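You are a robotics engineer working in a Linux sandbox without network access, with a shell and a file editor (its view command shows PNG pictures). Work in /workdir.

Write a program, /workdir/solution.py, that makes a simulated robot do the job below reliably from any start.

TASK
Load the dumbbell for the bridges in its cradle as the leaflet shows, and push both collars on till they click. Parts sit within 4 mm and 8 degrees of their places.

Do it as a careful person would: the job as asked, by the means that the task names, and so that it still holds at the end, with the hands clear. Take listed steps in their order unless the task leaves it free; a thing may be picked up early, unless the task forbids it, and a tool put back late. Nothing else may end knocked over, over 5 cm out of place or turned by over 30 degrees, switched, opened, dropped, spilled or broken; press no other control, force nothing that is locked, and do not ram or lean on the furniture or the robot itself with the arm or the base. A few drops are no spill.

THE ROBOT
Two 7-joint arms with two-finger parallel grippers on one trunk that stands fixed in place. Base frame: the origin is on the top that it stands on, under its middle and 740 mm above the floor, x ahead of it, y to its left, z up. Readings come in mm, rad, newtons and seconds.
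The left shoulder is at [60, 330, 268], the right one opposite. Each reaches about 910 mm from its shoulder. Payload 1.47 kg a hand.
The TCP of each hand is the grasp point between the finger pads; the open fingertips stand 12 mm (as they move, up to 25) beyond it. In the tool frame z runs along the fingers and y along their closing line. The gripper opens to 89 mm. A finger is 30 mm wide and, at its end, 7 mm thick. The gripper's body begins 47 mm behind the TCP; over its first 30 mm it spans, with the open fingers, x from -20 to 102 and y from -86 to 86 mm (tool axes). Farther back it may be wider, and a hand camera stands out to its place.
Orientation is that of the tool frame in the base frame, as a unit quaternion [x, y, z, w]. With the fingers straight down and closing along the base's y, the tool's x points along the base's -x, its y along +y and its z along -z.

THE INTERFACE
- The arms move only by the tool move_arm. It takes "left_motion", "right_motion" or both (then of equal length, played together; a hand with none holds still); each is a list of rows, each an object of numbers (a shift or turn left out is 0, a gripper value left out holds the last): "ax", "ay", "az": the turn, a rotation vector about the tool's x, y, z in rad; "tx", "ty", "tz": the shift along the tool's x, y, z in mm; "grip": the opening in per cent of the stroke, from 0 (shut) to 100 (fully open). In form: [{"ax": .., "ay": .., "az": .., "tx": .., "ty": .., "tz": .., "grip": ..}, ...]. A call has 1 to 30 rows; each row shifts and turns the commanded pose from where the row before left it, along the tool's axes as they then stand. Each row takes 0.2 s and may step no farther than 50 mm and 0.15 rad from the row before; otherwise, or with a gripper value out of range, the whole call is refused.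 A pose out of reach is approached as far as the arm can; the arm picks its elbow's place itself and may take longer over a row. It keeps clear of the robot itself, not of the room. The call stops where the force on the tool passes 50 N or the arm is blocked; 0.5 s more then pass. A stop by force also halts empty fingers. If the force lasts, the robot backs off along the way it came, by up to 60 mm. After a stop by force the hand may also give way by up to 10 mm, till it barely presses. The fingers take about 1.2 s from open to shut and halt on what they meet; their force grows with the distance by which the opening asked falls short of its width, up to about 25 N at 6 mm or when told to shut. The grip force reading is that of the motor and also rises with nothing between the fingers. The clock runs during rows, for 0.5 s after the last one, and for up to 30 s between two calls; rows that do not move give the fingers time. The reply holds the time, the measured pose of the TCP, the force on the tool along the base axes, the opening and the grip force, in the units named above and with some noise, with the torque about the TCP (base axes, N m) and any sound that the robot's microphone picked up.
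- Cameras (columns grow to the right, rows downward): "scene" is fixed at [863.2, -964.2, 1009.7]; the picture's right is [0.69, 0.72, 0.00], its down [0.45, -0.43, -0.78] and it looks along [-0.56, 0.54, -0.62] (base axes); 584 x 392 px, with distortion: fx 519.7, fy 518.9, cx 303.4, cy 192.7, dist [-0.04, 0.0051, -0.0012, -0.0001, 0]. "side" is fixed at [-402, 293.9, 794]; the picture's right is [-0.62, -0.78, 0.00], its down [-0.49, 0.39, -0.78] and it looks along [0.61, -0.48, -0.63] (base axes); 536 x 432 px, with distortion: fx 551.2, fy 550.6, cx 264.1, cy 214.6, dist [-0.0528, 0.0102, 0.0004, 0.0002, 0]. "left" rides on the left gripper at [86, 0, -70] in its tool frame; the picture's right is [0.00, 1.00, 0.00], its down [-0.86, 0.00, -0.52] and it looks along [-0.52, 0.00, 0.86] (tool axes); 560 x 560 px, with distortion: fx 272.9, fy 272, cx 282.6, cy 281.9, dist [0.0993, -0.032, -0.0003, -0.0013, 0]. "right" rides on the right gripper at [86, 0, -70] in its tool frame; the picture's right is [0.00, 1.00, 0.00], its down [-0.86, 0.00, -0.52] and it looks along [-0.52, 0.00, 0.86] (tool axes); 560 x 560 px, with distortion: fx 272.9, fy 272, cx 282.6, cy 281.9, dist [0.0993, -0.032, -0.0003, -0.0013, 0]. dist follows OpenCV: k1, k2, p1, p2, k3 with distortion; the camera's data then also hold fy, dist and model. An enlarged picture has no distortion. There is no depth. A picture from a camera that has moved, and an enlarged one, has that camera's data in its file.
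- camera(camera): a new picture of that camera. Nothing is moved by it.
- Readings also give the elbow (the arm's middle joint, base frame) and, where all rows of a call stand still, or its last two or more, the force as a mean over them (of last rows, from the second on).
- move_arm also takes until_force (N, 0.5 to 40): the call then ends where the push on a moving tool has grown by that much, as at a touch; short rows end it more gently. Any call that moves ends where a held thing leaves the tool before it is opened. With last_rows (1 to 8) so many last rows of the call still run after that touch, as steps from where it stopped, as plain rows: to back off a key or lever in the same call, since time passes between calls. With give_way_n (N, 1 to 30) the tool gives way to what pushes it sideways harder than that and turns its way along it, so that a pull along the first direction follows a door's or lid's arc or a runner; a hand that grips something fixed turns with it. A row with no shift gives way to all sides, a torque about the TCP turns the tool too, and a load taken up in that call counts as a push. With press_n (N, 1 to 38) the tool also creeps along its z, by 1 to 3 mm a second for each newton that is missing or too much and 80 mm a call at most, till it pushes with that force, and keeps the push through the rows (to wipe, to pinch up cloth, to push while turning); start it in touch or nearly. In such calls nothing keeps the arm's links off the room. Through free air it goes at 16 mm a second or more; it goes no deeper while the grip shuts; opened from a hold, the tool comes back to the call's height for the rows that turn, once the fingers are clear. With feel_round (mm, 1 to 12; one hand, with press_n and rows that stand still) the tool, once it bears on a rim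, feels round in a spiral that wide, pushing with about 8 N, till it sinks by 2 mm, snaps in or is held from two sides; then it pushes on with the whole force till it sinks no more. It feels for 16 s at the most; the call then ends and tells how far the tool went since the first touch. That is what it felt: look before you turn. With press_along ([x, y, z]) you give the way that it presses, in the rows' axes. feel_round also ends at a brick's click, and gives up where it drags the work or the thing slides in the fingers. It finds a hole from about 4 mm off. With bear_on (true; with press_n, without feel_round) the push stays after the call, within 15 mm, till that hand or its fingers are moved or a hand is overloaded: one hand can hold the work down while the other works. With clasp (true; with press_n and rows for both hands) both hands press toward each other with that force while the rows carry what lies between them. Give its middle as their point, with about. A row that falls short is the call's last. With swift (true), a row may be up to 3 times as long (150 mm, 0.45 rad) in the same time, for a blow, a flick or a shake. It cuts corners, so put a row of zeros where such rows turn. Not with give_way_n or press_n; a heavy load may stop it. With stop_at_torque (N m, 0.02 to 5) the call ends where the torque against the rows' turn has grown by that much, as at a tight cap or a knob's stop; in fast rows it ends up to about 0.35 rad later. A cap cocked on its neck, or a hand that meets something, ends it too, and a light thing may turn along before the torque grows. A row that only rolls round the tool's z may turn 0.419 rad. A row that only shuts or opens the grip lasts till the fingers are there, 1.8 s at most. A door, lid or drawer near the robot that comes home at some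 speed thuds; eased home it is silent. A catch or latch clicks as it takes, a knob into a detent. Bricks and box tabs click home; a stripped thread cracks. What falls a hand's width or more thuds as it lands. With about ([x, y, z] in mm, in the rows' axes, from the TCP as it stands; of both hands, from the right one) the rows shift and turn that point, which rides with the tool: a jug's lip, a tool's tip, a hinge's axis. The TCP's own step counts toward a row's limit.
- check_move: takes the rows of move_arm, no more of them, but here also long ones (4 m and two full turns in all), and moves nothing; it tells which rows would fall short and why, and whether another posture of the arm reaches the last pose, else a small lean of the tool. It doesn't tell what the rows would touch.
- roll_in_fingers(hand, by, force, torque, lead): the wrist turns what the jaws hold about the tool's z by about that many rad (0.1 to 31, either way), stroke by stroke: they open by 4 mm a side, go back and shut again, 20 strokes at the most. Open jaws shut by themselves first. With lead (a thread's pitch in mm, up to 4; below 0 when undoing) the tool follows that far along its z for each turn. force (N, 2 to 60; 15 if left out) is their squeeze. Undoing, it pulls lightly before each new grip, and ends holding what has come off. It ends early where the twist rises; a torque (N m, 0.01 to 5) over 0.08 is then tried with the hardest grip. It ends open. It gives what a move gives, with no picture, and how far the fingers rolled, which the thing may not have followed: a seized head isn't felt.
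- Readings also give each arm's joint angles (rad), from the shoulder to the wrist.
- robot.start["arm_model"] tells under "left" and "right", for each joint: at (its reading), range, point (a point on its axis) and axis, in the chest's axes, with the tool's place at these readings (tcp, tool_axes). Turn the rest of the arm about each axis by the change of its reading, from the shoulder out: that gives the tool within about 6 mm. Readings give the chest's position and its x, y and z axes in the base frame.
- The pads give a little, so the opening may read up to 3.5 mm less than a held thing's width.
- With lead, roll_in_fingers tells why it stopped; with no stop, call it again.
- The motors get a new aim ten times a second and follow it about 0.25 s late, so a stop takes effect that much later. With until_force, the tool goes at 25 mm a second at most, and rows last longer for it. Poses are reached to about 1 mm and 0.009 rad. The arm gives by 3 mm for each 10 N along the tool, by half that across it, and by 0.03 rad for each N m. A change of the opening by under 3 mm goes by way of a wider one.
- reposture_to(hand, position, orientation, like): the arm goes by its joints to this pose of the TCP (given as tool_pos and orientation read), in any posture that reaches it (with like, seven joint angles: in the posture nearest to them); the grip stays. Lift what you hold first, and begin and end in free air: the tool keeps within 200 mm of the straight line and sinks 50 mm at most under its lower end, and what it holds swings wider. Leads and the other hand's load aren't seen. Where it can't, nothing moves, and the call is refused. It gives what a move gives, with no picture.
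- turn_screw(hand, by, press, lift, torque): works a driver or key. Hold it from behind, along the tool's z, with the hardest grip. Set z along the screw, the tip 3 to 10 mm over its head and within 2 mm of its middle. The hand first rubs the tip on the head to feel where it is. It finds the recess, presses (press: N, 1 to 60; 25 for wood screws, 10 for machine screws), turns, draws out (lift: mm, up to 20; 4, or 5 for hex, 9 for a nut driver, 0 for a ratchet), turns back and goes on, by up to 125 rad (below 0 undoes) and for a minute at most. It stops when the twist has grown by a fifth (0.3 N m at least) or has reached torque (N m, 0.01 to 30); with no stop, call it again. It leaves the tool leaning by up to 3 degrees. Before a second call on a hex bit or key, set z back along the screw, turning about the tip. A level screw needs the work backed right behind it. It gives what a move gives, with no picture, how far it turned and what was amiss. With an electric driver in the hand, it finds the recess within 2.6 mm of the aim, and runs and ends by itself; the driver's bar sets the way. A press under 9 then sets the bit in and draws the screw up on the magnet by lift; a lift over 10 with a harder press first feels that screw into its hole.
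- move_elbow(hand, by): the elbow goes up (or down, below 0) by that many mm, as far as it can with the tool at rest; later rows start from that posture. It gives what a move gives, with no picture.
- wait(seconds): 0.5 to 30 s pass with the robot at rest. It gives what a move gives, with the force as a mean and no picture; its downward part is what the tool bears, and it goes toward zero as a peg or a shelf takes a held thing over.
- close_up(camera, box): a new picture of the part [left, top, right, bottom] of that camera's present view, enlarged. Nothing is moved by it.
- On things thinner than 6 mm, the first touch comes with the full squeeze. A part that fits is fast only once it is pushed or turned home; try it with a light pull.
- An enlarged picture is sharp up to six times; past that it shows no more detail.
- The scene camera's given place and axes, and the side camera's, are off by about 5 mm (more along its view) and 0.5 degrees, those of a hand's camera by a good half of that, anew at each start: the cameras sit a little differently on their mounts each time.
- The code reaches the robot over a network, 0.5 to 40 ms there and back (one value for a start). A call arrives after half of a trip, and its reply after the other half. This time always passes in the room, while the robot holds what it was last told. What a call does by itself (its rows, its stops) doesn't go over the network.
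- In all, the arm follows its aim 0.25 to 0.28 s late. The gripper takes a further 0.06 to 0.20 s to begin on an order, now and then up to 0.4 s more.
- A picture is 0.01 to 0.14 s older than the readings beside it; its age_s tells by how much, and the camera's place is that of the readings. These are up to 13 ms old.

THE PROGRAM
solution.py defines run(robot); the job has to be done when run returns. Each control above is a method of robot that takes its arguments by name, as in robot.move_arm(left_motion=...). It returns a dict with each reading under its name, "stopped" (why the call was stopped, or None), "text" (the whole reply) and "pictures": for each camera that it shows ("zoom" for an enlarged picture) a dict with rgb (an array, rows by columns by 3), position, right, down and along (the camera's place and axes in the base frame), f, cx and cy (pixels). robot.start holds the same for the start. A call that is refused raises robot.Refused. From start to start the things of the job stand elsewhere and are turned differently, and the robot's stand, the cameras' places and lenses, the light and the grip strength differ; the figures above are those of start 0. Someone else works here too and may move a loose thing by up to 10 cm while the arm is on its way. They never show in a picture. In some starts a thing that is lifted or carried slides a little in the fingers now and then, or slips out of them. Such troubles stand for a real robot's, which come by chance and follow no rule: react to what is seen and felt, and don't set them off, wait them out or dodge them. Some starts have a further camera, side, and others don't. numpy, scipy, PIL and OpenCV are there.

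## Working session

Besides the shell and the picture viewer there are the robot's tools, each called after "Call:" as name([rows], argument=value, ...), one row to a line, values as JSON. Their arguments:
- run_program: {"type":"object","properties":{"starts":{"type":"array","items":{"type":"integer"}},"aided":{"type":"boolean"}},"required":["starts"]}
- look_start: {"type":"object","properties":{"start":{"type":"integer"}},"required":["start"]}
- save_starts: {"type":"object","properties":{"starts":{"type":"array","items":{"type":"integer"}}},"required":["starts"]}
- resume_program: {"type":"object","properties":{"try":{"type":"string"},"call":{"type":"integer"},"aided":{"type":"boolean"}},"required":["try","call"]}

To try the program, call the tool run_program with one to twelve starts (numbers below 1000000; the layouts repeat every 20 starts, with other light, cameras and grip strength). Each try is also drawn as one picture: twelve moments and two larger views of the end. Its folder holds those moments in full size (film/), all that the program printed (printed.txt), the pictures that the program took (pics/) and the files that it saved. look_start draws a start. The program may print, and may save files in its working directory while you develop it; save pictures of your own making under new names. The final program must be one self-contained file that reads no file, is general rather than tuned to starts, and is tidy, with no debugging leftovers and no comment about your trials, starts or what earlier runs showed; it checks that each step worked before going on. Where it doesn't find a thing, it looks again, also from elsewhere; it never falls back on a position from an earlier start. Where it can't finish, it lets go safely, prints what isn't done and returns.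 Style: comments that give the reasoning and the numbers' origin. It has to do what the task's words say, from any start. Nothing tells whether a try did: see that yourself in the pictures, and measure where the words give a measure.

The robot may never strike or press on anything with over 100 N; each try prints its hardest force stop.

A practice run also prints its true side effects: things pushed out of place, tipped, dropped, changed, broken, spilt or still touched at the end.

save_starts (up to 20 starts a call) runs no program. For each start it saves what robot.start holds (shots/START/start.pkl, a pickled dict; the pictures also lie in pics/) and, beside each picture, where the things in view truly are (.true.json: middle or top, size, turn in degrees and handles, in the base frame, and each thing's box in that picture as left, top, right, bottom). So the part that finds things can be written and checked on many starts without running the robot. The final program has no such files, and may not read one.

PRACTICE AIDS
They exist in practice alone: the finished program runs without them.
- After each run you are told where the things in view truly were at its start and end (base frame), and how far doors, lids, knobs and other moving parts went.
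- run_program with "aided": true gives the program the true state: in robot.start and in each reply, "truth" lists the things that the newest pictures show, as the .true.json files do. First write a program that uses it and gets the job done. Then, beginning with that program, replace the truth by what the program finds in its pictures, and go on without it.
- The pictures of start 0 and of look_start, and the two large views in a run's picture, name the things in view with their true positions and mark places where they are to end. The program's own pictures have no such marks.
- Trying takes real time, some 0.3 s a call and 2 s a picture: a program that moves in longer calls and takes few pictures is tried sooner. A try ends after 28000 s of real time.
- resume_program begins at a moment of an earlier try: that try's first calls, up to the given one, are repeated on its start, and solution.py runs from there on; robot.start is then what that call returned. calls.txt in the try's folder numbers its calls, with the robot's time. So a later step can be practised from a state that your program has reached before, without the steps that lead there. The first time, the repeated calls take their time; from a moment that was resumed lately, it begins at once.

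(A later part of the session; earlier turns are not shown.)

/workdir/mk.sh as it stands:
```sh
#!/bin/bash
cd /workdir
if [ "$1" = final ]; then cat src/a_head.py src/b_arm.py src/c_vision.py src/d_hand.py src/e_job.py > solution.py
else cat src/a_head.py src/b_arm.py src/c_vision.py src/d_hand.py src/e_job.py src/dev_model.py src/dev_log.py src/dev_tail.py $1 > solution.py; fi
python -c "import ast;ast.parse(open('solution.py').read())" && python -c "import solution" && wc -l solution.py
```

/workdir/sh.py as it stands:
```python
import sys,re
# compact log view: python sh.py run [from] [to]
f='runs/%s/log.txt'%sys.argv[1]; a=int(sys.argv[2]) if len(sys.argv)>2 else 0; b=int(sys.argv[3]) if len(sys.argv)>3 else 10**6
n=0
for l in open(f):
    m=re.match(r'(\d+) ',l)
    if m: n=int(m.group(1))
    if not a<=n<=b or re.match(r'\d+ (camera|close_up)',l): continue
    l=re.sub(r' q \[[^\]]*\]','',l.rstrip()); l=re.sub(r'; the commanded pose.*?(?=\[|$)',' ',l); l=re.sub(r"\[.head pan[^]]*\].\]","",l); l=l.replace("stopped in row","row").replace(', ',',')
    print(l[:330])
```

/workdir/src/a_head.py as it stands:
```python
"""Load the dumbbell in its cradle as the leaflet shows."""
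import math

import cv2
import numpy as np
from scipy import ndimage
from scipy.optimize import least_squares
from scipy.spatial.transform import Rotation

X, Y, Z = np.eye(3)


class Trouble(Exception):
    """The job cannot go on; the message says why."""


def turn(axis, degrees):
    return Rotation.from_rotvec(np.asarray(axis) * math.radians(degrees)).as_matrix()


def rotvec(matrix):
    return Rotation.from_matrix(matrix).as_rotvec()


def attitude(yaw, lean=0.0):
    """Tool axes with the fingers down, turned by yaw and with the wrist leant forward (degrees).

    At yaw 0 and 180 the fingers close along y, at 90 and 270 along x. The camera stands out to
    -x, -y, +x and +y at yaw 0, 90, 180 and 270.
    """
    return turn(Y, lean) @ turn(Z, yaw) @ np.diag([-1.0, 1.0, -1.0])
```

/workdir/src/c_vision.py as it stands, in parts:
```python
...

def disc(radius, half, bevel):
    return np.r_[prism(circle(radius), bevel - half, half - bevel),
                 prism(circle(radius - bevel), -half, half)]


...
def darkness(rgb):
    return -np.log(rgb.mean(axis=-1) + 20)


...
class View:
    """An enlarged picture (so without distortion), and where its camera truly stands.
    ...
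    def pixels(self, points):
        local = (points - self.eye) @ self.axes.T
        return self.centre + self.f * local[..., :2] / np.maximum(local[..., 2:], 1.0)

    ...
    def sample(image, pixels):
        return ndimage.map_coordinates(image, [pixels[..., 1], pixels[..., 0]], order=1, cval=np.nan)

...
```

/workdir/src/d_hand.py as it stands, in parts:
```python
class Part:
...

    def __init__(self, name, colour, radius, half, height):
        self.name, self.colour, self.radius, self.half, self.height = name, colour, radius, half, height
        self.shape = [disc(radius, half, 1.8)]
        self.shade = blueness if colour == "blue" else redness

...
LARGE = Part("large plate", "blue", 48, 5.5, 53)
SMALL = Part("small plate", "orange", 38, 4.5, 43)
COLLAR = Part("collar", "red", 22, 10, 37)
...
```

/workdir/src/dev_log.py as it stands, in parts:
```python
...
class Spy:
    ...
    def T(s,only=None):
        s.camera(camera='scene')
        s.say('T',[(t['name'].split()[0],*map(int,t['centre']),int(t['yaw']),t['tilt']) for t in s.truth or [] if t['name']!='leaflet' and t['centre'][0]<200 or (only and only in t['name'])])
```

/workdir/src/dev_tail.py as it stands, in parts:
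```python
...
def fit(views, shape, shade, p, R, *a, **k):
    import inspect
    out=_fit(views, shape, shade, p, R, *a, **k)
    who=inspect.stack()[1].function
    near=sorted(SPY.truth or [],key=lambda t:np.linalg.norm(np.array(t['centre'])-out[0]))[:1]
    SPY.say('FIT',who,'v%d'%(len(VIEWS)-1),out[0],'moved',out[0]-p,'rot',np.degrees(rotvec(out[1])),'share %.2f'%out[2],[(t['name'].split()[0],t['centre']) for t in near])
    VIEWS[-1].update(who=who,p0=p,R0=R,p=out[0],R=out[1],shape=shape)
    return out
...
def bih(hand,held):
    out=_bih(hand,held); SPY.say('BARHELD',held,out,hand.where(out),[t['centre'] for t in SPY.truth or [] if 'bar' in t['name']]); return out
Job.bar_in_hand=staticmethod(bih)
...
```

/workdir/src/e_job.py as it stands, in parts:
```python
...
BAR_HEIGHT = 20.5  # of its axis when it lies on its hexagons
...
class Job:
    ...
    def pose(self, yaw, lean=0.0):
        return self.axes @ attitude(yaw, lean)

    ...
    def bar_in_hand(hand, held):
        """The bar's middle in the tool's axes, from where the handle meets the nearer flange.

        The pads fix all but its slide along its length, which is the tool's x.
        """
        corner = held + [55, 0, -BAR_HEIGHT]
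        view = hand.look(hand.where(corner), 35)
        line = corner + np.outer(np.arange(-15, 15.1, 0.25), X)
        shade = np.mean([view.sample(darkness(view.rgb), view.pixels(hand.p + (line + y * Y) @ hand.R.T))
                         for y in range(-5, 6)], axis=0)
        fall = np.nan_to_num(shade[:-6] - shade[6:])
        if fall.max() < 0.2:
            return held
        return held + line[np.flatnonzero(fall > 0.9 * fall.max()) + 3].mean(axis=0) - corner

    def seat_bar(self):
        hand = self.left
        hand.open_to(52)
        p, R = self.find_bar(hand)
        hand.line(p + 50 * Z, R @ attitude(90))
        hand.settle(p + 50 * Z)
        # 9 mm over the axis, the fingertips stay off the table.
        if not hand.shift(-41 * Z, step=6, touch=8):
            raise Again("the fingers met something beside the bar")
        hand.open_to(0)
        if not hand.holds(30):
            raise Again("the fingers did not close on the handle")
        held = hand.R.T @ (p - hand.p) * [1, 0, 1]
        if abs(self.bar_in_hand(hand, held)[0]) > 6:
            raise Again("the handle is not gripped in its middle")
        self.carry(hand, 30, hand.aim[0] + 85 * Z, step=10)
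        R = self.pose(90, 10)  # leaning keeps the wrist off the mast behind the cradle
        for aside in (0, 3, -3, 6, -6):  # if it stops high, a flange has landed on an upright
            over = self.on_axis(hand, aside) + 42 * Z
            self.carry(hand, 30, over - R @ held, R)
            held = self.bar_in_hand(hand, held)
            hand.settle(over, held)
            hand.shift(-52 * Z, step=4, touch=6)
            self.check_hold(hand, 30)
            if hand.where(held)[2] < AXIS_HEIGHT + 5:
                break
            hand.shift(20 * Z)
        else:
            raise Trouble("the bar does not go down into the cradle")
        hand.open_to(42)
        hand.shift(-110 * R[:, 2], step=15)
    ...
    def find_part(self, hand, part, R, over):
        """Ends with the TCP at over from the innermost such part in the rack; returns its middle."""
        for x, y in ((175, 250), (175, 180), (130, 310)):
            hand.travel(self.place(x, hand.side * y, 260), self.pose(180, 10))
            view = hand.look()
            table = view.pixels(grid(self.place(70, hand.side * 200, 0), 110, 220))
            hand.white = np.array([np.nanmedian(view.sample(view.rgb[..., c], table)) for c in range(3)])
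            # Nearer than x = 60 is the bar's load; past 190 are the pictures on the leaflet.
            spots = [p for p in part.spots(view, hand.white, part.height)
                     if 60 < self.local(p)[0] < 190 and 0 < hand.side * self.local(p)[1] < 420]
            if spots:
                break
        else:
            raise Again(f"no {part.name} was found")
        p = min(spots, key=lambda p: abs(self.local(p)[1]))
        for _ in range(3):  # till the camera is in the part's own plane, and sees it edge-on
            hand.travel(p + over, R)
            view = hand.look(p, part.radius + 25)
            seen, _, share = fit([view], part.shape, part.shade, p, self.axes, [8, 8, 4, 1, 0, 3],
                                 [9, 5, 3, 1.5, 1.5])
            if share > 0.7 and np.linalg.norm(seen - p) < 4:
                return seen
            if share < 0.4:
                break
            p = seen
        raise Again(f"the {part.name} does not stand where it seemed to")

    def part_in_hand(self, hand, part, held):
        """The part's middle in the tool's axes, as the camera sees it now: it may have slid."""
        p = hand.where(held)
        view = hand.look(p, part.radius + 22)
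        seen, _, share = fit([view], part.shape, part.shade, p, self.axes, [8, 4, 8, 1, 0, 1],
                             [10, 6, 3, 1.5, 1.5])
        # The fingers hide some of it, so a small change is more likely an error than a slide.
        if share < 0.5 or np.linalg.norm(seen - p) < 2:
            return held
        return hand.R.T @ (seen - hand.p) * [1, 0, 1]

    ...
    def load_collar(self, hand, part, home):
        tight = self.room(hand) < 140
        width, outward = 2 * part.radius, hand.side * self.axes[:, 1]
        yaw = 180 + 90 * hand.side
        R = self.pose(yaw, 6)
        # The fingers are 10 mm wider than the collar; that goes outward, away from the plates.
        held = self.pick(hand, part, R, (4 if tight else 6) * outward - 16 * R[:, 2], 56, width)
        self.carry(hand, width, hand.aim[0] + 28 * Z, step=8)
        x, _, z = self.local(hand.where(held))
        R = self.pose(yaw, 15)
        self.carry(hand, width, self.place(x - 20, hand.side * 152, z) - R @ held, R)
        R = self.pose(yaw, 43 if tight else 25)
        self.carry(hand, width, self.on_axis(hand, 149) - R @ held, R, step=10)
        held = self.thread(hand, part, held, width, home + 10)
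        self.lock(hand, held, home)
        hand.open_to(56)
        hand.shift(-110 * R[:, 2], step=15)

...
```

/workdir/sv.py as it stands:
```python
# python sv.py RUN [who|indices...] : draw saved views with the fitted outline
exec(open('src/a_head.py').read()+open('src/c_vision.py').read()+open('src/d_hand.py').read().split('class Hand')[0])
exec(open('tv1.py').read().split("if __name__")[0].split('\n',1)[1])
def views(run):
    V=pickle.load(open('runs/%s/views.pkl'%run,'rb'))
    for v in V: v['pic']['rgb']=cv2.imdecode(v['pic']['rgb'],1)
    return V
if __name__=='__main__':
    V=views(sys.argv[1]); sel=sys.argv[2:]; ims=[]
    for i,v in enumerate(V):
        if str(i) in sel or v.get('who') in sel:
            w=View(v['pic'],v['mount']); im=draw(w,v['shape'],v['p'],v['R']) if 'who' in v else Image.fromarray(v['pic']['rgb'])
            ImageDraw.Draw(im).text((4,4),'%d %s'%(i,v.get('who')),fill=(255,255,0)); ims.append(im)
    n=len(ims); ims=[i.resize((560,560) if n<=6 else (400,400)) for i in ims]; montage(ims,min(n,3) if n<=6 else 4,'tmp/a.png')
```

```bash
cd /workdir; cat > tv6.py <<'E'
exec(open('sv.py').read().split("if __name__=='__main__':\n    V=")[0])
import glob
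data=[]
for r in ['014_start1','015_start0','015_start8','015_start9','015_start12']:
    for v in views(r):
        if v.get('who') in('part_in_hand','find_part') and v['truth']:
            t=min(v['truth'],key=lambda t:np.linalg.norm(np.array(t['centre'])-v['p']))
            if t['tilt']>80: data.append((v,t))
for name,part in(('lock',COLLAR),('small',SMALL),('large',LARGE)):
  for who in('part_in_hand','find_part'):
    for bevel,tilt,dr in((1.8,1,0),(1.8,0,0),(2.6,0,0),(1.8,0,.3)):
        E=[]
        for v,t in data:
            if v['who']==who and name in t['name']:
                s=1 if v['hand']=='left' else -1
                p,R,sh=fit([View(v['pic'],v['mount'])],[disc(part.radius+dr,part.half,bevel)],part.shade,v['p0'],v['R0'],[8,4,8,tilt,0,tilt],[10,6,3,1.5,1.5])
                E.append([*((p-t['centre'])*[1,s,1]),sh])
        E=np.array(E); print(name,who,bevel,tilt,dr,len(E),E.mean(0),E.std(0))
E
python tv6.py
```

```text
lock part_in_hand 1.8 1 0 8 [-0.93 -2.   -1.38  0.66] [0.45 0.45 0.33 0.02]
lock part_in_hand 1.8 0 0 8 [-0.5  -0.95 -0.61  0.61] [0.35 0.44 0.26 0.04]
lock part_in_hand 2.6 0 0 8 [0.3  1.11 1.01 0.6 ] [0.28 0.49 0.3  0.04]
lock part_in_hand 1.8 0 0.3 8 [-0.94 -1.95 -1.46  0.61] [0.33 0.47 0.25 0.05]
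lock find_part 1.8 1 0 9 [ 0.13 -0.74 -1.25  0.82] [0.32 0.43 0.2  0.02]
lock find_part 1.8 0 0 9 [ 0.09 -0.65 -1.68  0.81] [0.34 0.35 0.31 0.02]
lock find_part 2.6 0 0 9 [ 0.27 -0.05 -0.1   0.79] [0.33 0.44 0.19 0.02]
lock find_part 1.8 0 0.3 9 [-0.15 -1.89 -3.69  0.8 ] [0.31 0.39 0.2  0.02]
small part_in_hand 1.8 1 0 10 [0.98 0.03 1.02 0.85] [0.64 0.46 0.6  0.03]
small part_in_hand 1.8 0 0 10 [1.04 0.09 1.07 0.84] [0.7  0.43 0.66 0.04]
small part_in_hand 2.6 0 0 10 [1.86 0.09 1.74 0.84] [0.63 0.43 0.62 0.04]
small part_in_hand 1.8 0 0.3 10 [0.48 0.09 0.72 0.83] [0.85 0.42 0.98 0.03]
small find_part 1.8 1 0 10 [ 1.37 -0.09  1.    0.94] [0.44 0.33 0.42 0.04]
small find_part 1.8 0 0 10 [1.37 0.05 1.   0.96] [0.45 0.28 0.44 0.03]
small find_part 2.6 0 0 10 [2.39 0.06 2.56 0.96] [0.71 0.28 0.75 0.03]
small find_part 1.8 0 0.3 10 [1.42 0.07 0.65 0.95] [2.05 0.28 2.04 0.04]
large part_in_hand 1.8 1 0 20 [ 0.2  -0.04  0.11  0.93] [0.5  0.39 0.51 0.01]
large part_in_hand 1.8 0 0 20 [0.15 0.02 0.01 0.92] [0.52 0.49 0.48 0.02]
large part_in_hand 2.6 0 0 20 [0.77 0.02 0.52 0.92] [0.49 0.49 0.45 0.02]
large part_in_hand 1.8 0 0.3 20 [-0.41  0.02 -0.37  0.91] [0.51 0.49 0.45 0.02]
large find_part 1.8 1 0 30 [ 0.18  0.05 -0.3   0.97] [0.57 0.38 0.31 0.06]
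large find_part 1.8 0 0 30 [ 0.13  0.03 -0.38  0.96] [0.59 0.32 0.36 0.08]
large find_part 2.6 0 0 30 [0.73 0.03 0.5  0.96] [0.56 0.32 0.34 0.08]
large find_part 1.8 0 0.3 30 [-0.5   0.06 -1.27  0.96] [0.58 0.32 0.35 0.08]
```

```bash
cd /workdir; python - <<'E'
s=open('src/e_job.py').read()
def between(a,b,new):
    global s
    i=s.index(a); j=s.index(b,i); s=s[:i]+new+s[j:]
between("        corner = held + [55","    def seat_bar",'''        corner = held + [55, 0, -BAR_HEIGHT]
        view = hand.look(hand.where(corner), 35)
        line = corner + np.outer(np.arange(-15, 15.1, 0.25), X)
        shade = np.mean([view.sample(darkness(view.rgb), view.pixels(hand.p + (line + y * Y) @ hand.R.T))
                         for y in range(-5, 6)], axis=0)
        # The first step to the light counts, for the flange's far edge glints as well.
        lighter = np.flatnonzero(shade[:-6] - shade[6:] > 0.25)
        if not len(lighter) or np.ptp(shade[:lighter[0] + 1]) > 0.3:
            return None
        return held + line[lighter[0] + 5] - corner

''')
s=s.replace('''        if abs(self.bar_in_hand(hand, held)[0]) > 6:
''','''        held = self.bar_in_hand(hand, held)
        if held is None or abs(held[0]) > 6:
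''').replace('''            held = self.bar_in_hand(hand, held)
            hand.settle''','''            seen = self.bar_in_hand(hand, held)
            held = held if seen is None else seen
            hand.settle''')
s=s.replace("[8, 8, 4, 1, 0, 3]","[8, 8, 4, 0, 0, 3]").replace("[8, 4, 8, 1, 0, 1]","[8, 4, 8, 0, 0, 0]")
s=s.replace('''        R = self.pose(yaw, 6)
''','''        R = self.pose(yaw)
''').replace("* outward - 16 * R[:, 2], 56","* outward + 11 * Z, 56")
open('src/e_job.py','w').write(s)
s=open('src/d_hand.py').read()
s=s.replace("radius, half, height):","radius, half, bevel, height):").replace("disc(radius, half, 1.8)","disc(radius, half, bevel)").replace("5.5, 53","5.5, 1.8, 53").replace("4.5, 43","4.5, 1.0, 43").replace("10, 37","10, 2.3, 37")
open('src/d_hand.py','w').write(s)
t=open('src/dev_tail.py').read()
t=t.replace("hand.where(out),","out is not None and hand.where(out),")
open('src/dev_tail.py','w').write(t)
E
./mk.sh; cat > tv7.py <<'E'
exec(open('sv.py').read().split("if __name__=='__main__':\n    V=")[0])
import glob,solution as S
E=[]
for r in sorted(glob.glob('runs/015_*'))+['runs/014_start1']:
    for v in views(r[5:]):
        if v.get('who') in(None,'bar_in_hand') and v['pic']['f']>600 and v['truth']:
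            b=[t for t in v['truth'] if 'bar' in t['name']]
            if not b or np.linalg.norm(b[0]['centre']-v['tp'])>20: continue
            class H:
                p,R=v['tp'],v['tR']
                def where(s,x): return s.p+s.R@x
                def look(s,*a): return S.View(v['pic'],v['mount'])
            true=H.R.T@(b[0]['centre']-H.p); out=S.Job.bar_in_hand(H(),np.array([0,0,8.7]))
            E.append(np.nan if out is None else out[0]-true[0])
print(np.array(E).round(1))
E
python tv7.py; cat src/t_reach.py; cut -c1-250 runs/012_start3/printed.txt | head -40
```

```text
827 solution.py
[]

def run(robot):
    robot=Spy(robot); L,arm=Arm(robot,'left'),Arm(robot,'right')
    y0=-150; A=np.array([125.,y0,62]); s=-1
    L.shift([0,0,60]); L.travel([240,-60,330],attitude(180,0)); L.feel()
    r=robot.close_up(camera='left',box=[0,0,560,560]); robot.say([k for k in r],{k:v for k,v in r['pictures']['zoom'].items() if k!='rgb'},r['pictures']['zoom']['rgb'].shape)
    arm.travel([420,-520,380],attitude(180,10)); L.open_to(32); L.travel([220,y0,220],attitude(90,25))
    def rep(a,name,p,R): robot.say('RESULT',name,'miss',a.p-p,'aerr %.3f'%np.linalg.norm(rotvec(a.R.T@R)),a.q,(a.stopped or '')[:100],[l[:200] for l in a.text.split('\n') if not l.startswith(('left_','right_','time','chest','left joints','right joints','stopped'))])
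    for lean,w,y in ((25,32,-112),(25,32,-130),(40,32,-130),(40,44,-142)):
        R=attitude(90,lean); p=A+[0,y,0]-R@[0,0,14]
        L.line([200,y0-60,150],R); L.open_to(w); L.line(p+[25,0,40]); L.line(p,step=8,touch=8); rep(L,'left straddle %d %d %d'%(lean,w,y),p,R); L.line(p+[50,30,80])
    L.travel([300,y0+260,260],attitude(180,10))
    # front grip
    P=np.array([247,-336,53.]); R=attitude(180,35); g=np.array([-8,0,42.])
    arm.travel(P-R@g+[0,0,90],R); arm.open_to(30); arm.line(P-R@g,step=6,touch=8); arm.open_to(0); robot.T('plate'); g=arm.R.T@(P-arm.p); g[1]=0
    arm.shift([0,0,30],step=8); arm.feel(); robot.say('expect',arm.p+arm.R@g)
    arm.line([P[0],y0-148,83]-R@g); arm.line([200,y0-141,62]-R@g); arm.feel(); robot.say('expect',arm.p+arm.R@g)
    for y in(-141,-136):
        arm.line([165,y0+y,62]-R@g); p=[122,y0+y,62]-R@g; arm.line(p,step=3,touch=3); arm.feel(); rep(arm,'plate y%d'%y,p,R); robot.say('expect',arm.p+arm.R@g); arm.line([165,y0+y,62]-R@g)
    for yaw in(-8,-14):
        R2=turn(Z,yaw)@R; y=-141
        arm.line([165,y0+y,62]-R2@g,R2); p=[122,y0+y,62]-R2@g; arm.line(p,step=3,touch=3); arm.feel(); rep(arm,'plate yaw%d'%yaw,p,R2); robot.say('expect',arm.p+arm.R@g); arm.line([165,y0+y,62]-R2@g)
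```

```bash
cd /workdir; sed -i "s/v\['pic'\]\['f'\]>600/v['pic']['f']>400/; s/v.get('who') in(None,'bar_in_hand')/v.get('who') in(None,'bar_in_hand','find_bar')/" tv7.py; python - <<'E'
exec(open('sv.py').read().split("if __name__=='__main__':\n    V=")[0])
for v in views('015_start2')[7:12]: print(v.get('who'),v['pic']['f'],v['tp'],v['truth'] and [t['name'] for t in v['truth']][:3])
E
python sh.py 012_start3 | grep -i "RESULT\|expect" | cut -c1-260; python sh.py 011_start3 | grep -i "RESULT" | cut -c1-200
```

```text
find_bar 289.6 [240.1 -49.7 329.8] ['dumbbell bar', 'large weight plate', 'large weight plate']
find_bar 445.8 [242.4 -36.  150.4] ['dumbbell bar', 'large weight plate', 'large weight plate']
None 534.7 [241.3 -37.8  28.2] ['dumbbell bar', 'large weight plate', 'large weight plate']
find_bar 289.6 [240.1 -49.7 329.6] ['dumbbell bar', 'large weight plate', 'large weight plate']
find_bar 446.2 [242.1 -35.9 150.6] ['dumbbell bar', 'large weight plate', 'large weight plate']
    RESULT left straddle 25 32 -112 miss [17.38  0.5  27.31] aerr 0.003 [ 1.16  0.66  0.16  1.51  0.36  1.13 -0.46]  ["left hand out of reach,approached as far as the arm can: row 3 (row 3: the arm would meet the robot's body; short by 8.0 mm and 0.0 rad)"]
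    RESULT left straddle 25 32 -130 miss [20.38  0.4  33.01] aerr 0.003 [ 1.17  0.72  0.15  1.4   0.34  1.18 -0.43]  ["left hand out of reach,approached as far as the arm can: row 6 (row 6: the arm would meet the robot's body; short by 7.0 mm and 0.0 rad)"]
    RESULT left straddle 40 32 -130 miss [20.7  -0.8  32.28] aerr 0.004 [ 1.07  0.85  0.2   1.24  0.51  1.35 -0.54]  []
    RESULT left straddle 40 44 -142 miss [30.1   0.7  49.68] aerr 0.004 [ 1.07  0.89  0.19  1.13  0.5   1.42 -0.51]  ["left hand out of reach,approached as far as the arm can: row 5 (row 5: the arm would meet the robot's body; short by 7.0 mm and 0.0 rad)"]
    expect [ 244.9  -336.69   82.08]
    expect [ 199.25 -290.89   61.32]
    RESULT plate y-141 miss [-0.07 -0.1  -0.61] aerr 0.004 [ 0.09 -0.69  0.08  2.9   0.13  1.54  0.09]  []
    expect [ 121.7  -291.09   61.48]
    RESULT plate y-136 miss [ 2.43  0.5  -0.21] aerr 0.004 [ 0.1  -0.67  0.09  2.89  0.14  1.53  0.1 ]  []
    expect [ 124.2  -285.49   61.88]
    RESULT plate yaw-8 miss [3.13 1.34 0.79] aerr 0.003 [ 0.03 -0.69  0.04  2.9   0.14  1.54  0.14]  []
    expect [ 124.94 -289.81   62.85]
    RESULT plate yaw-14 miss [ 1.03 -1.03 -0.21] aerr 0.004 [-0.02 -0.72  0.01  2.92  0.13  1.54  0.18]  []
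    expect [ 122.77 -292.09   61.88]
```

```bash
cd /workdir; python tv7.py; python sh.py 012_start3 | tail -32 | cut -c1-210
```

```text
41 61s move r [275.4,-336.7,159.5] F [-0.4,1.3,0.8] M [-0.01,0.01,0.02] w 0.0 W344
42 62s wait r [275.6,-336.7,159.4] F [-0.7,0.0,-0.2] M [0.01,0.0,-0.03] w 0.0 W344
    expect [ 244.9  -336.69   82.08]
      changed [('leaflet',671,-150,133,90,0)]
43 63s move r [275.6,-297.6,160.9] F [0.4,0.1,0.5] M [-0.04,-0.03,0.03] w 0.0 W344
44 64s move r [229.6,-290.8,138.7] F [0.0,-0.4,-0.6] M [0.0,-0.01,-0.02] w 0.0 W344
45 66s wait r [229.8,-290.9,138.7] F [-0.1,0.2,0.0] M [-0.04,-0.01,-0.03] w 0.0 W344
    expect [ 199.25 -290.89   61.32]
46 66s move r [195.3,-291.4,138.4] F [0.0,-0.8,0.2] M [0.01,-0.02,-0.02] w 0.0 W344
47 70s move r [152.2,-291.0,138.7] F [0.5,1.2,0.8] M [-0.02,-0.02,0.01] w 0.0 W344
48 71s wait r [152.4,-291.1,138.8] F [-0.2,0.4,0.2] M [-0.01,0.02,0.02] w 0.0 W344
    RESULT plate y-141 miss [-0.07 -0.1  -0.61] aerr 0.004 [ 0.09 -0.69  0.08  2.9   0.13  1.54  0.09]  []
    expect [ 121.7  -291.09   61.48]
49 72s move r [196.1,-292.5,138.6] F [1.2,0.3,0.2] M [-0.03,0.01,0.0] w 0.0 W344
50 73s move r [196.6,-287.1,138.6] F [-0.5,0.0,-0.1] M [-0.02,-0.01,-0.01] w 0.0 W344
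51 77s move r [154.8,-285.5,139.2] F [-0.4,-0.6,0.1] M [-0.03,-0.03,-0.02] w 0.0 W344
52 78s wait r [154.9,-285.5,139.2] F [-0.9,0.5,-0.2] M [0.04,0.0,0.0] w 0.0 W344
    RESULT plate y-136 miss [ 2.43  0.5  -0.21] aerr 0.004 [ 0.1  -0.67  0.09  2.89  0.14  1.53  0.1 ]  []
    expect [ 124.2  -285.49   61.88]
53 79s move r [198.8,-285.9,140.8] F [-0.3,0.4,-0.6] M [-0.03,0.02,0.03] w 0.0 W344
54 80s move r [195.7,-295.0,139.7] F [-0.7,-0.1,1.2] M [0.01,0.04,0.0] w 0.0 W344
55 84s move r [155.1,-293.9,140.2] F [0.2,-0.7,0.1] M [-0.02,-0.01,-0.01] w 0.0 W344
56 85s wait r [155.3,-293.9,140.2] F [-1.4,0.7,-0.2] M [0.02,-0.03,-0.02] w 0.0 W344
    RESULT plate yaw-8 miss [3.13 1.34 0.79] aerr 0.003 [ 0.03 -0.69  0.04  2.9   0.14  1.54  0.14]  []
    expect [ 124.94 -289.81   62.85]
57 86s move r [197.5,-296.9,140.2] F [-0.3,-0.1,0.1] M [0.02,-0.01,0.02] w 0.0 W344
58 87s move r [197.7,-299.4,140.1] F [0.1,-0.4,-0.1] M [-0.04,-0.01,-0.01] w 0.0 W344
59 90s move r [152.6,-299.4,139.2] F [-1.1,-0.8,0.2] M [-0.01,-0.03,0.0] w 0.0 W344
60 92s wait r [152.6,-299.4,139.2] F [0.2,0.1,0.6] M [-0.02,0.0,-0.05] w 0.0 W344
    RESULT plate yaw-14 miss [ 1.03 -1.03 -0.21] aerr 0.004 [-0.02 -0.72  0.01  2.92  0.13  1.54  0.18]  []
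    expect [ 122.77 -292.09   61.88]
61 93s move r [195.9,-298.0,139.1] F [0.3,0.9,-0.3] M [-0.01,0.02,-0.01] w 0.0 W344Traceback (most recent call last):
  File "/workdir/tv7.py", line 13, in <module>
    true=H.R.T@(b[0]['centre']-H.p); out=S.Job.bar_in_hand(H(),np.array([0,0,8.7]))
                                         ~~~~~~~~~~~~~~~~~^^^^^^^^^^^^^^^^^^^^^^^^^
  File "/workdir/solution.py", line 819, in bih
    out=_bih(hand,held); SPY.say('BARHELD',held,out,out is not None and hand.where(out),[t['centre'] for t in SPY.truth or [] if 'bar' in t['name']]); return out
                         ^^^^^^^
AttributeError: 'NoneType' object has no attribute 'say'
```

```bash
cd /workdir; sed -i "s/S.Job.bar_in_hand(/S._bih(/" tv7.py; python tv7.py
```

```text
[ 0.3 -0.  -0.3 -0.6 -0.9 -1.9  1.6 -0.1  1.9  1.   1.6  1.6  2.   1.5  1.   0.2 -0.1  1.   0.3  0.5  1.3  1.6  1.1  1.4  1.   0.8  1.   1.4  1.3  0.3  0.8  1.7  1.4  0.4  1.3  1.   0.9  0.8  1.9
  1.7  0.   0.4  0.5  0.7  0.8  1.   0.9]
```

```bash
cd /workdir; sed -i "s/corner = held + \[55, 0/corner = held + [56, 0/" src/e_job.py; ./mk.sh
```

```text
827 solution.py
```

Call:
run_program(starts=[0,7,10,14,17,19], aided=true)

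```text
start 0: the program ran to its end; ended at 394 s after 291 calls; force stops 0; side effects: none; picture: runs/016_start0/film.png
truly, at the start (base frame, mm): dumbbell bar middle [228.0, -86.0, 20.0], turned 168.0 degrees; large weight plate middle [248.0, 86.0, 53.0], turned 180.0 degrees; large weight plate middle [248.0, 132.0, 53.0], turned 180.0 degrees; small weight plate middle [247.0, 178.0, 43.0], turned 180.0 degrees; large weight plate middle [247.0, -286.0, 53.0], turned 180.0 degrees; large weight plate middle [247.0, -332.0, 53.0], turned 180.0 degrees; small weight plate middle [243.0, -378.0, 43.0], turned 0.0 degrees; lock collar middle [243.0, 224.0, 37.0], turned 180.0 degrees; lock collar middle [243.0, -424.0, 37.0], turned 0.0 degrees; leaflet middle [419.0, -132.0, 133.0], turned -89.0 degrees; leaflet middle [671.0, -100.0, 133.0], turned 90.0 degrees
truly, at the end (base frame, mm): dumbbell bar middle [124.0, -102.0, 62.0], turned 180.0 degrees; large weight plate middle [124.0, -31.0, 60.0], turned 180.0 degrees; large weight plate middle [125.0, -20.0, 60.0], turned 180.0 degrees; small weight plate middle [154.0, 48.0, 38.0], turned 0.0 degrees; large weight plate middle [124.0, -172.0, 60.0], turned -180.0 degrees; large weight plate middle [124.0, -183.0, 61.0], turned -180.0 degrees; small weight plate middle [243.0, -378.0, 43.0], turned 0.0 degrees; lock collar middle [243.0, 224.0, 37.0], turned 180.0 degrees; lock collar middle [243.0, -424.0, 37.0], turned 0.0 degrees; leaflet middle [425.0, -132.0, 133.0], turned -88.0 degrees
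right hand: it slipped out of the fingers; trying again
right hand: the fingers met something beside the large plate; trying again
left hand: it slipped out of the fingers; trying again
left hand: no small plate was found; trying again
left hand: no small plate was found; trying again
left hand: no small plate was found; trying again
Not done: no success in 4 attempts
calls 291 maxW 380

start 7: the program ran to its end; ended at 197 s after 105 calls; force stops 0; side effects: none; picture: runs/016_start7/film.png
truly, at the start (base frame, mm): dumbbell bar middle [229.0, -65.0, 20.0], turned -178.0 degrees; large weight plate middle [248.0, 136.0, 53.0], turned 180.0 degrees; large weight plate middle [248.0, 182.0, 53.0], turned -180.0 degrees; small weight plate middle [247.0, 228.0, 43.0], turned 180.0 degrees; large weight plate middle [248.0, -236.0, 53.0], turned 180.0 degrees; large weight plate middle [248.0, -282.0, 53.0], turned 180.0 degrees; small weight plate middle [243.0, -328.0, 43.0], turned 0.0 degrees; lock collar middle [243.0, 274.0, 37.0], turned 180.0 degrees; lock collar middle [243.0, -374.0, 37.0], turned 0.0 degrees; leaflet middle [415.0, -67.0, 133.0], turned -89.0 degrees
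truly, at the end (base frame, mm): dumbbell bar middle [126.0, -50.0, 62.0], turned 0.0 degrees; large weight plate middle [248.0, 136.0, 53.0], turned 180.0 degrees; large weight plate middle [248.0, 182.0, 53.0], turned -180.0 degrees; small weight plate middle [247.0, 228.0, 43.0], turned 180.0 degrees; large weight plate middle [248.0, -236.0, 53.0], turned 180.0 degrees; large weight plate middle [248.0, -282.0, 53.0], turned 180.0 degrees; small weight plate middle [243.0, -328.0, 43.0], turned 0.0 degrees; lock collar middle [243.0, 274.0, 37.0], turned 180.0 degrees; lock collar middle [243.0, -374.0, 37.0], turned 0.0 degrees; leaflet middle [415.0, -67.0, 133.0], turned -89.0 degrees
left hand: it slipped out of the fingers; trying again
left hand: the bar was not found; trying again
left hand: the bar was not found; trying again
left hand: the bar was not found; trying again
Not done: no success in 4 attempts
calls 105 maxW 378

start 10: the program ran to its end; ended at 532 s after 391 calls; force stops 0; side effects: none; picture: runs/016_start10/film.png
truly, at the start (base frame, mm): dumbbell bar middle [256.0, -48.0, 20.0], turned -178.0 degrees; large weight plate middle [248.0, 136.0, 53.0], turned 180.0 degrees; large weight plate middle [248.0, 182.0, 53.0], turned 180.0 degrees; small weight plate middle [247.0, 228.0, 43.0], turned 180.0 degrees; large weight plate middle [247.0, -236.0, 53.0], turned 180.0 degrees; large weight plate middle [247.0, -282.0, 53.0], turned 180.0 degrees; small weight plate middle [243.0, -328.0, 43.0], turned 0.0 degrees; lock collar middle [243.0, 274.0, 37.0], turned 180.0 degrees; lock collar middle [243.0, -374.0, 37.0], turned 0.0 degrees; leaflet middle [419.0, -69.0, 133.0], turned -90.0 degrees
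truly, at the end (base frame, mm): dumbbell bar middle [125.0, -50.0, 62.0], turned -180.0 degrees; large weight plate middle [125.0, 20.0, 60.0], turned -180.0 degrees; large weight plate middle [125.0, 31.0, 60.0], turned -180.0 degrees; small weight plate middle [124.0, 41.0, 60.0], turned -180.0 degrees; large weight plate middle [125.0, -121.0, 60.0], turned -179.0 degrees; large weight plate middle [125.0, -132.0, 60.0], turned -179.0 degrees; small weight plate middle [126.0, -142.0, 61.0], turned -180.0 degrees; lock collar middle [247.0, 274.0, 37.0], turned 0.0 degrees; lock collar middle [126.0, -158.0, 62.0], turned -180.0 degrees; leaflet middle [419.0, -69.0, 133.0], turned -90.0 degrees
left hand: the fingers did not close on the collar; trying again
left hand: the fingers did not close on the collar; trying again
left hand: the fingers did not close on the collar; trying again
left hand: the fingers did not close on the collar; trying again
Not done: no success in 4 attempts
calls 391 maxW 388

start 14: the program ran to its end; ended at 477 s after 336 calls; force stops 0; side effects: bell collar left is still touched; picture: runs/016_start14/film.png
truly, at the start (base frame, mm): dumbbell bar middle [248.0, -20.0, 20.0], turned -170.0 degrees; large weight plate middle [248.0, 186.0, 53.0], turned 180.0 degrees; large weight plate middle [248.0, 232.0, 53.0], turned 180.0 degrees; small weight plate middle [247.0, 278.0, 43.0], turned 180.0 degrees; large weight plate middle [248.0, -186.0, 53.0], turned 180.0 degrees; large weight plate middle [247.0, -232.0, 53.0], turned 180.0 degrees; small weight plate middle [243.0, -278.0, 43.0], turned 0.0 degrees; lock collar middle [243.0, 324.0, 37.0], turned 180.0 degrees; lock collar middle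 [243.0, -324.0, 37.0], turned 0.0 degrees; leaflet middle [412.0, -23.0, 133.0], turned -91.0 degrees; leaflet middle [671.0, 0.0, 133.0], turned 90.0 degrees
truly, at the end (base frame, mm): dumbbell bar middle [124.0, 0.0, 62.0], turned 180.0 degrees; large weight plate middle [124.0, 70.0, 60.0], turned 180.0 degrees; large weight plate middle [124.0, 81.0, 60.0], turned 180.0 degrees; small weight plate middle [124.0, 91.0, 60.0], turned 180.0 degrees; large weight plate middle [124.0, -71.0, 60.0], turned 180.0 degrees; large weight plate middle [124.0, -82.0, 60.0], turned 180.0 degrees; small weight plate middle [124.0, -92.0, 61.0], turned 180.0 degrees; lock collar middle [243.0, 306.0, 65.0], turned 168.0 degrees; lock collar middle [124.0, -108.0, 62.0], turned 180.0 degrees; leaflet middle [412.0, -23.0, 133.0], turned -91.0 degrees
Not done: the left arm was stopped: stopped in row 3 (left hand): the arm was blocked (forearm on something outside); the commanded pose is now the measured one
calls 336 maxW 606

start 17: the program ran to its end; ended at 449 s after 311 calls; force stops 0; side effects: bell collar right is still touched; picture: runs/016_start17/film.png
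truly, at the start (base frame, mm): dumbbell bar middle [221.0, -67.0, 20.0], turned -161.0 degrees; large weight plate middle [248.0, 86.0, 53.0], turned 180.0 degrees; large weight plate middle [248.0, 132.0, 53.0], turned 180.0 degrees; small weight plate middle [247.0, 178.0, 43.0], turned 180.0 degrees; large weight plate middle [247.0, -286.0, 53.0], turned 180.0 degrees; large weight plate middle [247.0, -332.0, 53.0], turned 180.0 degrees; small weight plate middle [243.0, -378.0, 43.0], turned 0.0 degrees; lock collar middle [243.0, 224.0, 37.0], turned 180.0 degrees; lock collar middle [243.0, -424.0, 37.0], turned 0.0 degrees; leaflet middle [418.0, -87.0, 133.0], turned -91.0 degrees; leaflet middle [671.0, -100.0, 133.0], turned 90.0 degrees
truly, at the end (base frame, mm): dumbbell bar middle [125.0, -100.0, 62.0], turned -179.0 degrees; large weight plate middle [124.0, -29.0, 60.0], turned -179.0 degrees; large weight plate middle [124.0, -18.0, 60.0], turned -179.0 degrees; small weight plate middle [124.0, -8.0, 61.0], turned -179.0 degrees; large weight plate middle [125.0, -170.0, 61.0], turned -179.0 degrees; large weight plate middle [126.0, -181.0, 61.0], turned -179.0 degrees; small weight plate middle [126.0, -191.0, 61.0], turned -179.0 degrees; lock collar middle [243.0, 224.0, 37.0], turned 180.0 degrees; lock collar middle [126.0, -216.0, 61.0], turned -180.0 degrees; leaflet middle [418.0, -87.0, 133.0], turned -91.0 degrees
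Not done: the collar does not click
calls 311 maxW 379

start 19: the program ran to its end; ended at 449 s after 311 calls; force stops 0; side effects: none; picture: runs/016_start19/film.png
truly, at the start (base frame, mm): dumbbell bar middle [215.0, -33.0, 20.0], turned 177.0 degrees; large weight plate middle [248.0, 136.0, 53.0], turned 180.0 degrees; large weight plate middle [248.0, 182.0, 53.0], turned 180.0 degrees; small weight plate middle [247.0, 228.0, 43.0], turned 180.0 degrees; large weight plate middle [247.0, -236.0, 53.0], turned 180.0 degrees; large weight plate middle [247.0, -282.0, 53.0], turned 180.0 degrees; small weight plate middle [243.0, -328.0, 43.0], turned 0.0 degrees; lock collar middle [243.0, 274.0, 37.0], turned 180.0 degrees; lock collar middle [243.0, -374.0, 37.0], turned 0.0 degrees; leaflet middle [416.0, -50.0, 133.0], turned -90.0 degrees; leaflet middle [671.0, -50.0, 133.0], turned 90.0 degrees
truly, at the end (base frame, mm): dumbbell bar middle [124.0, -49.0, 62.0], turned 180.0 degrees; large weight plate middle [124.0, 21.0, 60.0], turned 180.0 degrees; large weight plate middle [124.0, 32.0, 60.0], turned 180.0 degrees; small weight plate middle [124.0, 42.0, 60.0], turned 180.0 degrees; large weight plate middle [124.0, -120.0, 60.0], turned -180.0 degrees; large weight plate middle [124.0, -131.0, 60.0], turned -180.0 degrees; small weight plate middle [124.0, -141.0, 60.0], turned -180.0 degrees; lock collar middle [243.0, 274.0, 37.0], turned 180.0 degrees; lock collar middle [243.0, -374.0, 37.0], turned 0.0 degrees; leaflet middle [416.0, -50.0, 133.0], turned -90.0 degrees
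right hand: the fingers did not close on the collar; trying again
right hand: the fingers did not close on the collar; trying again
right hand: the fingers did not close on the collar; trying again
right hand: the fingers did not close on the collar; trying again
Not done: no success in 4 attempts
calls 311 maxW 371
```

```bash
cd /workdir; f(){ python sh.py $1 $2 $3 2>/dev/null | sed 's/ M \[[^]]*\]//' | cut -c1-${4:-170}; }; echo START0; grep -n "left the tool\|UNTIL" runs/016_start0/log.txt | cut -c1-70; f 016_start0 | grep -B9 -A1 "left the tool" | tail -24; echo; f 016_start0 | grep -B8 -A6 "leaflet',42[0-9]" | head -22; echo START7; f 016_start7 49 64; echo START10; f 016_start10 | grep -B4 -A3 -m1 "w [0-9]\.[0-9] .*$" | head -0; f 016_start19 262 272
```

```text
START0
69:57 92s move l [126.5, -101.4, 70.2] F [0.1, 0.3, -4.8] M [-0.06, -0
121:95 145s move l [131.3, -10.3, 74.4] F [0.4, 1.7, 0.4] M [-0.04, -0
147:115 170s move r [199.4, -247.6, 118.3] F [0.3, 0.4, -0.3] M [-0.02
167:131 186s move r [296.2, -247.2, 104.3] F [-0.7, -0.6, -0.5] M [-0.
214:163 230s move r [133.8, -189.9, 71.3] F [0.3, -1.2, 0.1] M [0.04, 
262:198 280s move r [134.0, -201.0, 71.7] F [0.4, -1.7, 0.6] M [0.03, 
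307:233 328s move l [130.6, 4.5, 74.9] F [-0.2, 0.1, 0.2] M [0.0, -0.0
309:234 330s move l [129.9, 3.3, 75.0] F [1.0, -0.1, -0.2] M [0.06, -0
331:252 355s move l [129.8, 45.7, 106.5] F [0.4, -0.1, -0.3] M [0.0, 0
    FIT find_part v17 [ 247.69 -286.55   52.72] moved [-0.07  0.14  0.13] rot [0.   0.   0.09] share 1.00 [('large',[247.0,-286.0,53.0])]
110 162s move r [256.1,-286.9,135.7] F [1.1,0.1,-0.1] w 30.2 W346
111 164s move r [247.7,-286.1,97.2] F [-0.3,-0.2,0.1] w 30.2 W346
112 165s move r [247.6,-286.1,97.1] F [-0.6,0.1,-0.1] w 10.9 W346
      changed [('large',248,-286,85,179,90)]
113 166s move r [248.2,-285.7,129.0] F [-0.7,-0.4,-5.2] w 10.9 W346
      changed [('large',248,-246,80,179,90)]
114 168s move r [248.1,-246.1,128.4] F [0.8,0.2,-5.2] w 10.9 W346
      changed [('large',294,-247,48,-180,90),('leaflet',420,-132,133,-89,0)]
115 170s move r [199.4,-247.6,118.3] F [0.3,0.4,-0.3] w 0.0 W346 row 7 (right hand): the held thing left the tool 
116 171s move r [199.4,-247.6,118.2] F [-1.0,-0.1,-0.5] w 30.2 W346
--
246 343s move l [255.9,178.0,126.9] F [0.9,0.2,-0.3] w 29.9 W348
247 344s move l [255.4,177.5,126.3] F [1.2,0.5,0.1] w 29.9 W349
248 346s move l [246.5,177.2,87.1] F [-0.9,0.4,-0.8] w 29.9 W347
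249 348s move l [246.5,177.2,87.1] F [0.3,-0.1,0.3] w 8.8 W347
      changed [('small',247,179,74,169,91)]
250 349s move l [247.1,178.7,118.3] F [0.0,0.3,-2.5] w 8.8 W352
      changed [('small',246,49,74,169,91)]
251 352s move l [246.0,48.8,117.8] F [-0.2,-0.3,-1.6] w 8.8 W328
      changed [('small',154,48,38,0,90)]
252 355s move l [129.8,45.7,106.5] F [0.4,-0.1,-0.3] w 0.2 W341 row 12 (left hand): the held thing left the tool 
253 356s move l [129.9,45.6,106.5] F [0.6,-0.1,0.0] w 30.0 W341

    FIT find_part v17 [ 247.69 -286.55   52.72] moved [-0.07  0.14  0.13] rot [0.   0.   0.09] share 1.00 [('large',[247.0,-286.0,53.0])]
110 162s move r [256.1,-286.9,135.7] F [1.1,0.1,-0.1] w 30.2 W346
111 164s move r [247.7,-286.1,97.2] F [-0.3,-0.2,0.1] w 30.2 W346
112 165s move r [247.6,-286.1,97.1] F [-0.6,0.1,-0.1] w 10.9 W346
      changed [('large',248,-286,85,179,90)]
113 166s move r [248.2,-285.7,129.0] F [-0.7,-0.4,-5.2] w 10.9 W346
      changed [('large',248,-246,80,179,90)]
114 168s move r [248.1,-246.1,128.4] F [0.8,0.2,-5.2] w 10.9 W346
      changed [('large',294,-247,48,-180,90),('leaflet',420,-132,133,-89,0)]
115 170s move r [199.4,-247.6,118.3] F [0.3,0.4,-0.3] w 0.0 W346 row 7 (right hand): the held thing left the tool 
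116 171s move r [199.4,-247.6,118.2] F [-1.0,-0.1,-0.5] w 30.2 W346
117 173s move r [230.4,-247.0,203.4] F [0.0,0.2,-0.3] w 30.2 W346
118 173s move r [230.8,-247.1,203.2] F [-1.2,0.1,-0.5] w 30.2 W346
119 175s repo r [299.4,-351.3,259.9] F [0.1,-0.2,0.0] w 30.2 W346
120 176s wait r [299.4,-350.5,259.7] F [0.6,0.2,0.9] w 30.2 W346
--
123 179s wait r [312.6,-239.9,170.3] F [-0.1,0.1,-0.8] w 30.2 W346
    FIT find_part v19 [ 293.28 -247.76   46.24] moved [-3.91 -7.93 -6.76] rot [0.   0.   0.74] share 0.97 [('large',[294.0,-247.0,48.0])]
125 180s repo r [308.7,-247.8,163.5] F [0.8,-0.4,0.0] w 30.2 W346
126 181s wait r [308.7,-247.7,163.6] F [-0.5,0.1,0.2] w 30.2 W346
    FIT find_part v20 [ 293.46 -247.41   46.8 ] moved [0.18 0.34 0.56] rot [0.   0.   0.48] share 1.00 [('large',[294.0,-247.0,48.0])]
128 182s move r [301.2,-247.9,129.6] F [0.4,-0.1,-0.2] w 30.2 W346
START7
49 82s wait l [229.2,-65.3,28.6] F [-0.2,0.2,0.9] w 29.5 W252
    BARHELD [ 0.25 -0.    8.1 ] [0.  0.  8.1] [229.2  -65.28  20.5 ] [[229.0,-65.0,20.0]]
      changed [('dumbbell',230,-65,104,-162,90)]
51 85s move l [229.7,-65.7,112.9] F [0.0,0.2,-7.0] w 29.5 W303
      changed [('dumbbell',125,-49,104,-180,90)]
52 87s move l [126.2,-49.7,111.7] F [-0.3,0.3,-6.7] w 29.5 W316
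      changed [('dumbbell',124,-49,103,-180,90)]
53 88s wait l [126.0,-49.5,111.5] F [0.1,0.5,-6.5] w 29.5 W316
    BARHELD [0.  0.  8.1] [-0.5  0.   8.1] [124.58 -49.   103.52] [[124.0,-49.0,103.0]]
      changed [('dumbbell',126,-50,62,0,90)]
55 90s move l [126.2,-50.6,110.9] F [-0.6,0.5,0.5] w 30.4 W315 row 2 (left hand): UNTIL 
56 90s move l [125.7,-49.7,130.4] F [0.7,0.9,0.8] w 0.0 W328
57 91s move l [126.1,-47.7,110.8] F [0.0,-0.7,0.0] w 0.0 W318
58 93s move l [126.0,-47.7,110.7] F [-0.6,-0.2,0.7] w 30.0 W318
59 95s move l [141.8,-48.4,200.0] F [-0.3,0.0,-0.7] w 30.0 W360
60 96s move l [141.7,-48.4,199.9] F [0.1,-0.1,-0.4] w 52.1 W360
61 98s repo l [191.2,-49.1,265.7] F [0.3,0.6,-0.2] w 52.1 W373
62 99s repo l [240.4,-50.3,330.3] F [-0.6,0.5,1.0] w 52.1 W368
63 101s wait l [240.2,-50.2,329.9] F [0.5,0.4,-0.1] w 52.1 W368
    FIT find_bar v11 [171.99 -85.59  20.5 ] moved [12.    4.22  0.  ] rot [  0.     0.   -75.64] share 0.21 [('dumbbell',[126.0,-50.0,62.0])]
START10
    FIT find_part v32 [ 242.69 -373.35   36.8 ] moved [-0.44  1.4  -0.2 ] rot [0.   0.   0.06] share 0.82 [('lock',[243.0,-374.0,37.0])]
263 392s move r [243.4,-379.3,88.0] F [0.5,0.0,0.1] w 55.9 W346
264 392s move r [243.3,-379.0,84.3] F [-0.3,0.3,-0.1] w 55.9 W346  ["right hand out of reach,approached as far as the arm can: row 2 (row 2: the arm would meet the robot'
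265 394s move r [242.7,-379.4,84.4] F [-0.1,-0.2,-0.6] w 0.0 W346
266 396s move r [242.7,-379.4,84.3] F [-0.9,0.4,-0.2] w 30.0 W346
267 398s move r [243.1,-379.5,173.8] F [-0.2,-0.5,0.3] w 30.0 W346
268 399s move r [243.1,-379.5,173.7] F [-0.3,0.2,0.0] w 56.0 W346
269 400s repo r [271.2,-338.9,198.5] F [-0.2,1.0,0.4] w 56.0 W346
270 402s repo r [299.2,-299.5,260.0] F [0.8,-0.4,-0.9] w 56.0 W346
271 403s wait r [299.2,-299.4,260.1] F [-0.1,-0.4,-0.1] w 56.0 W346
```

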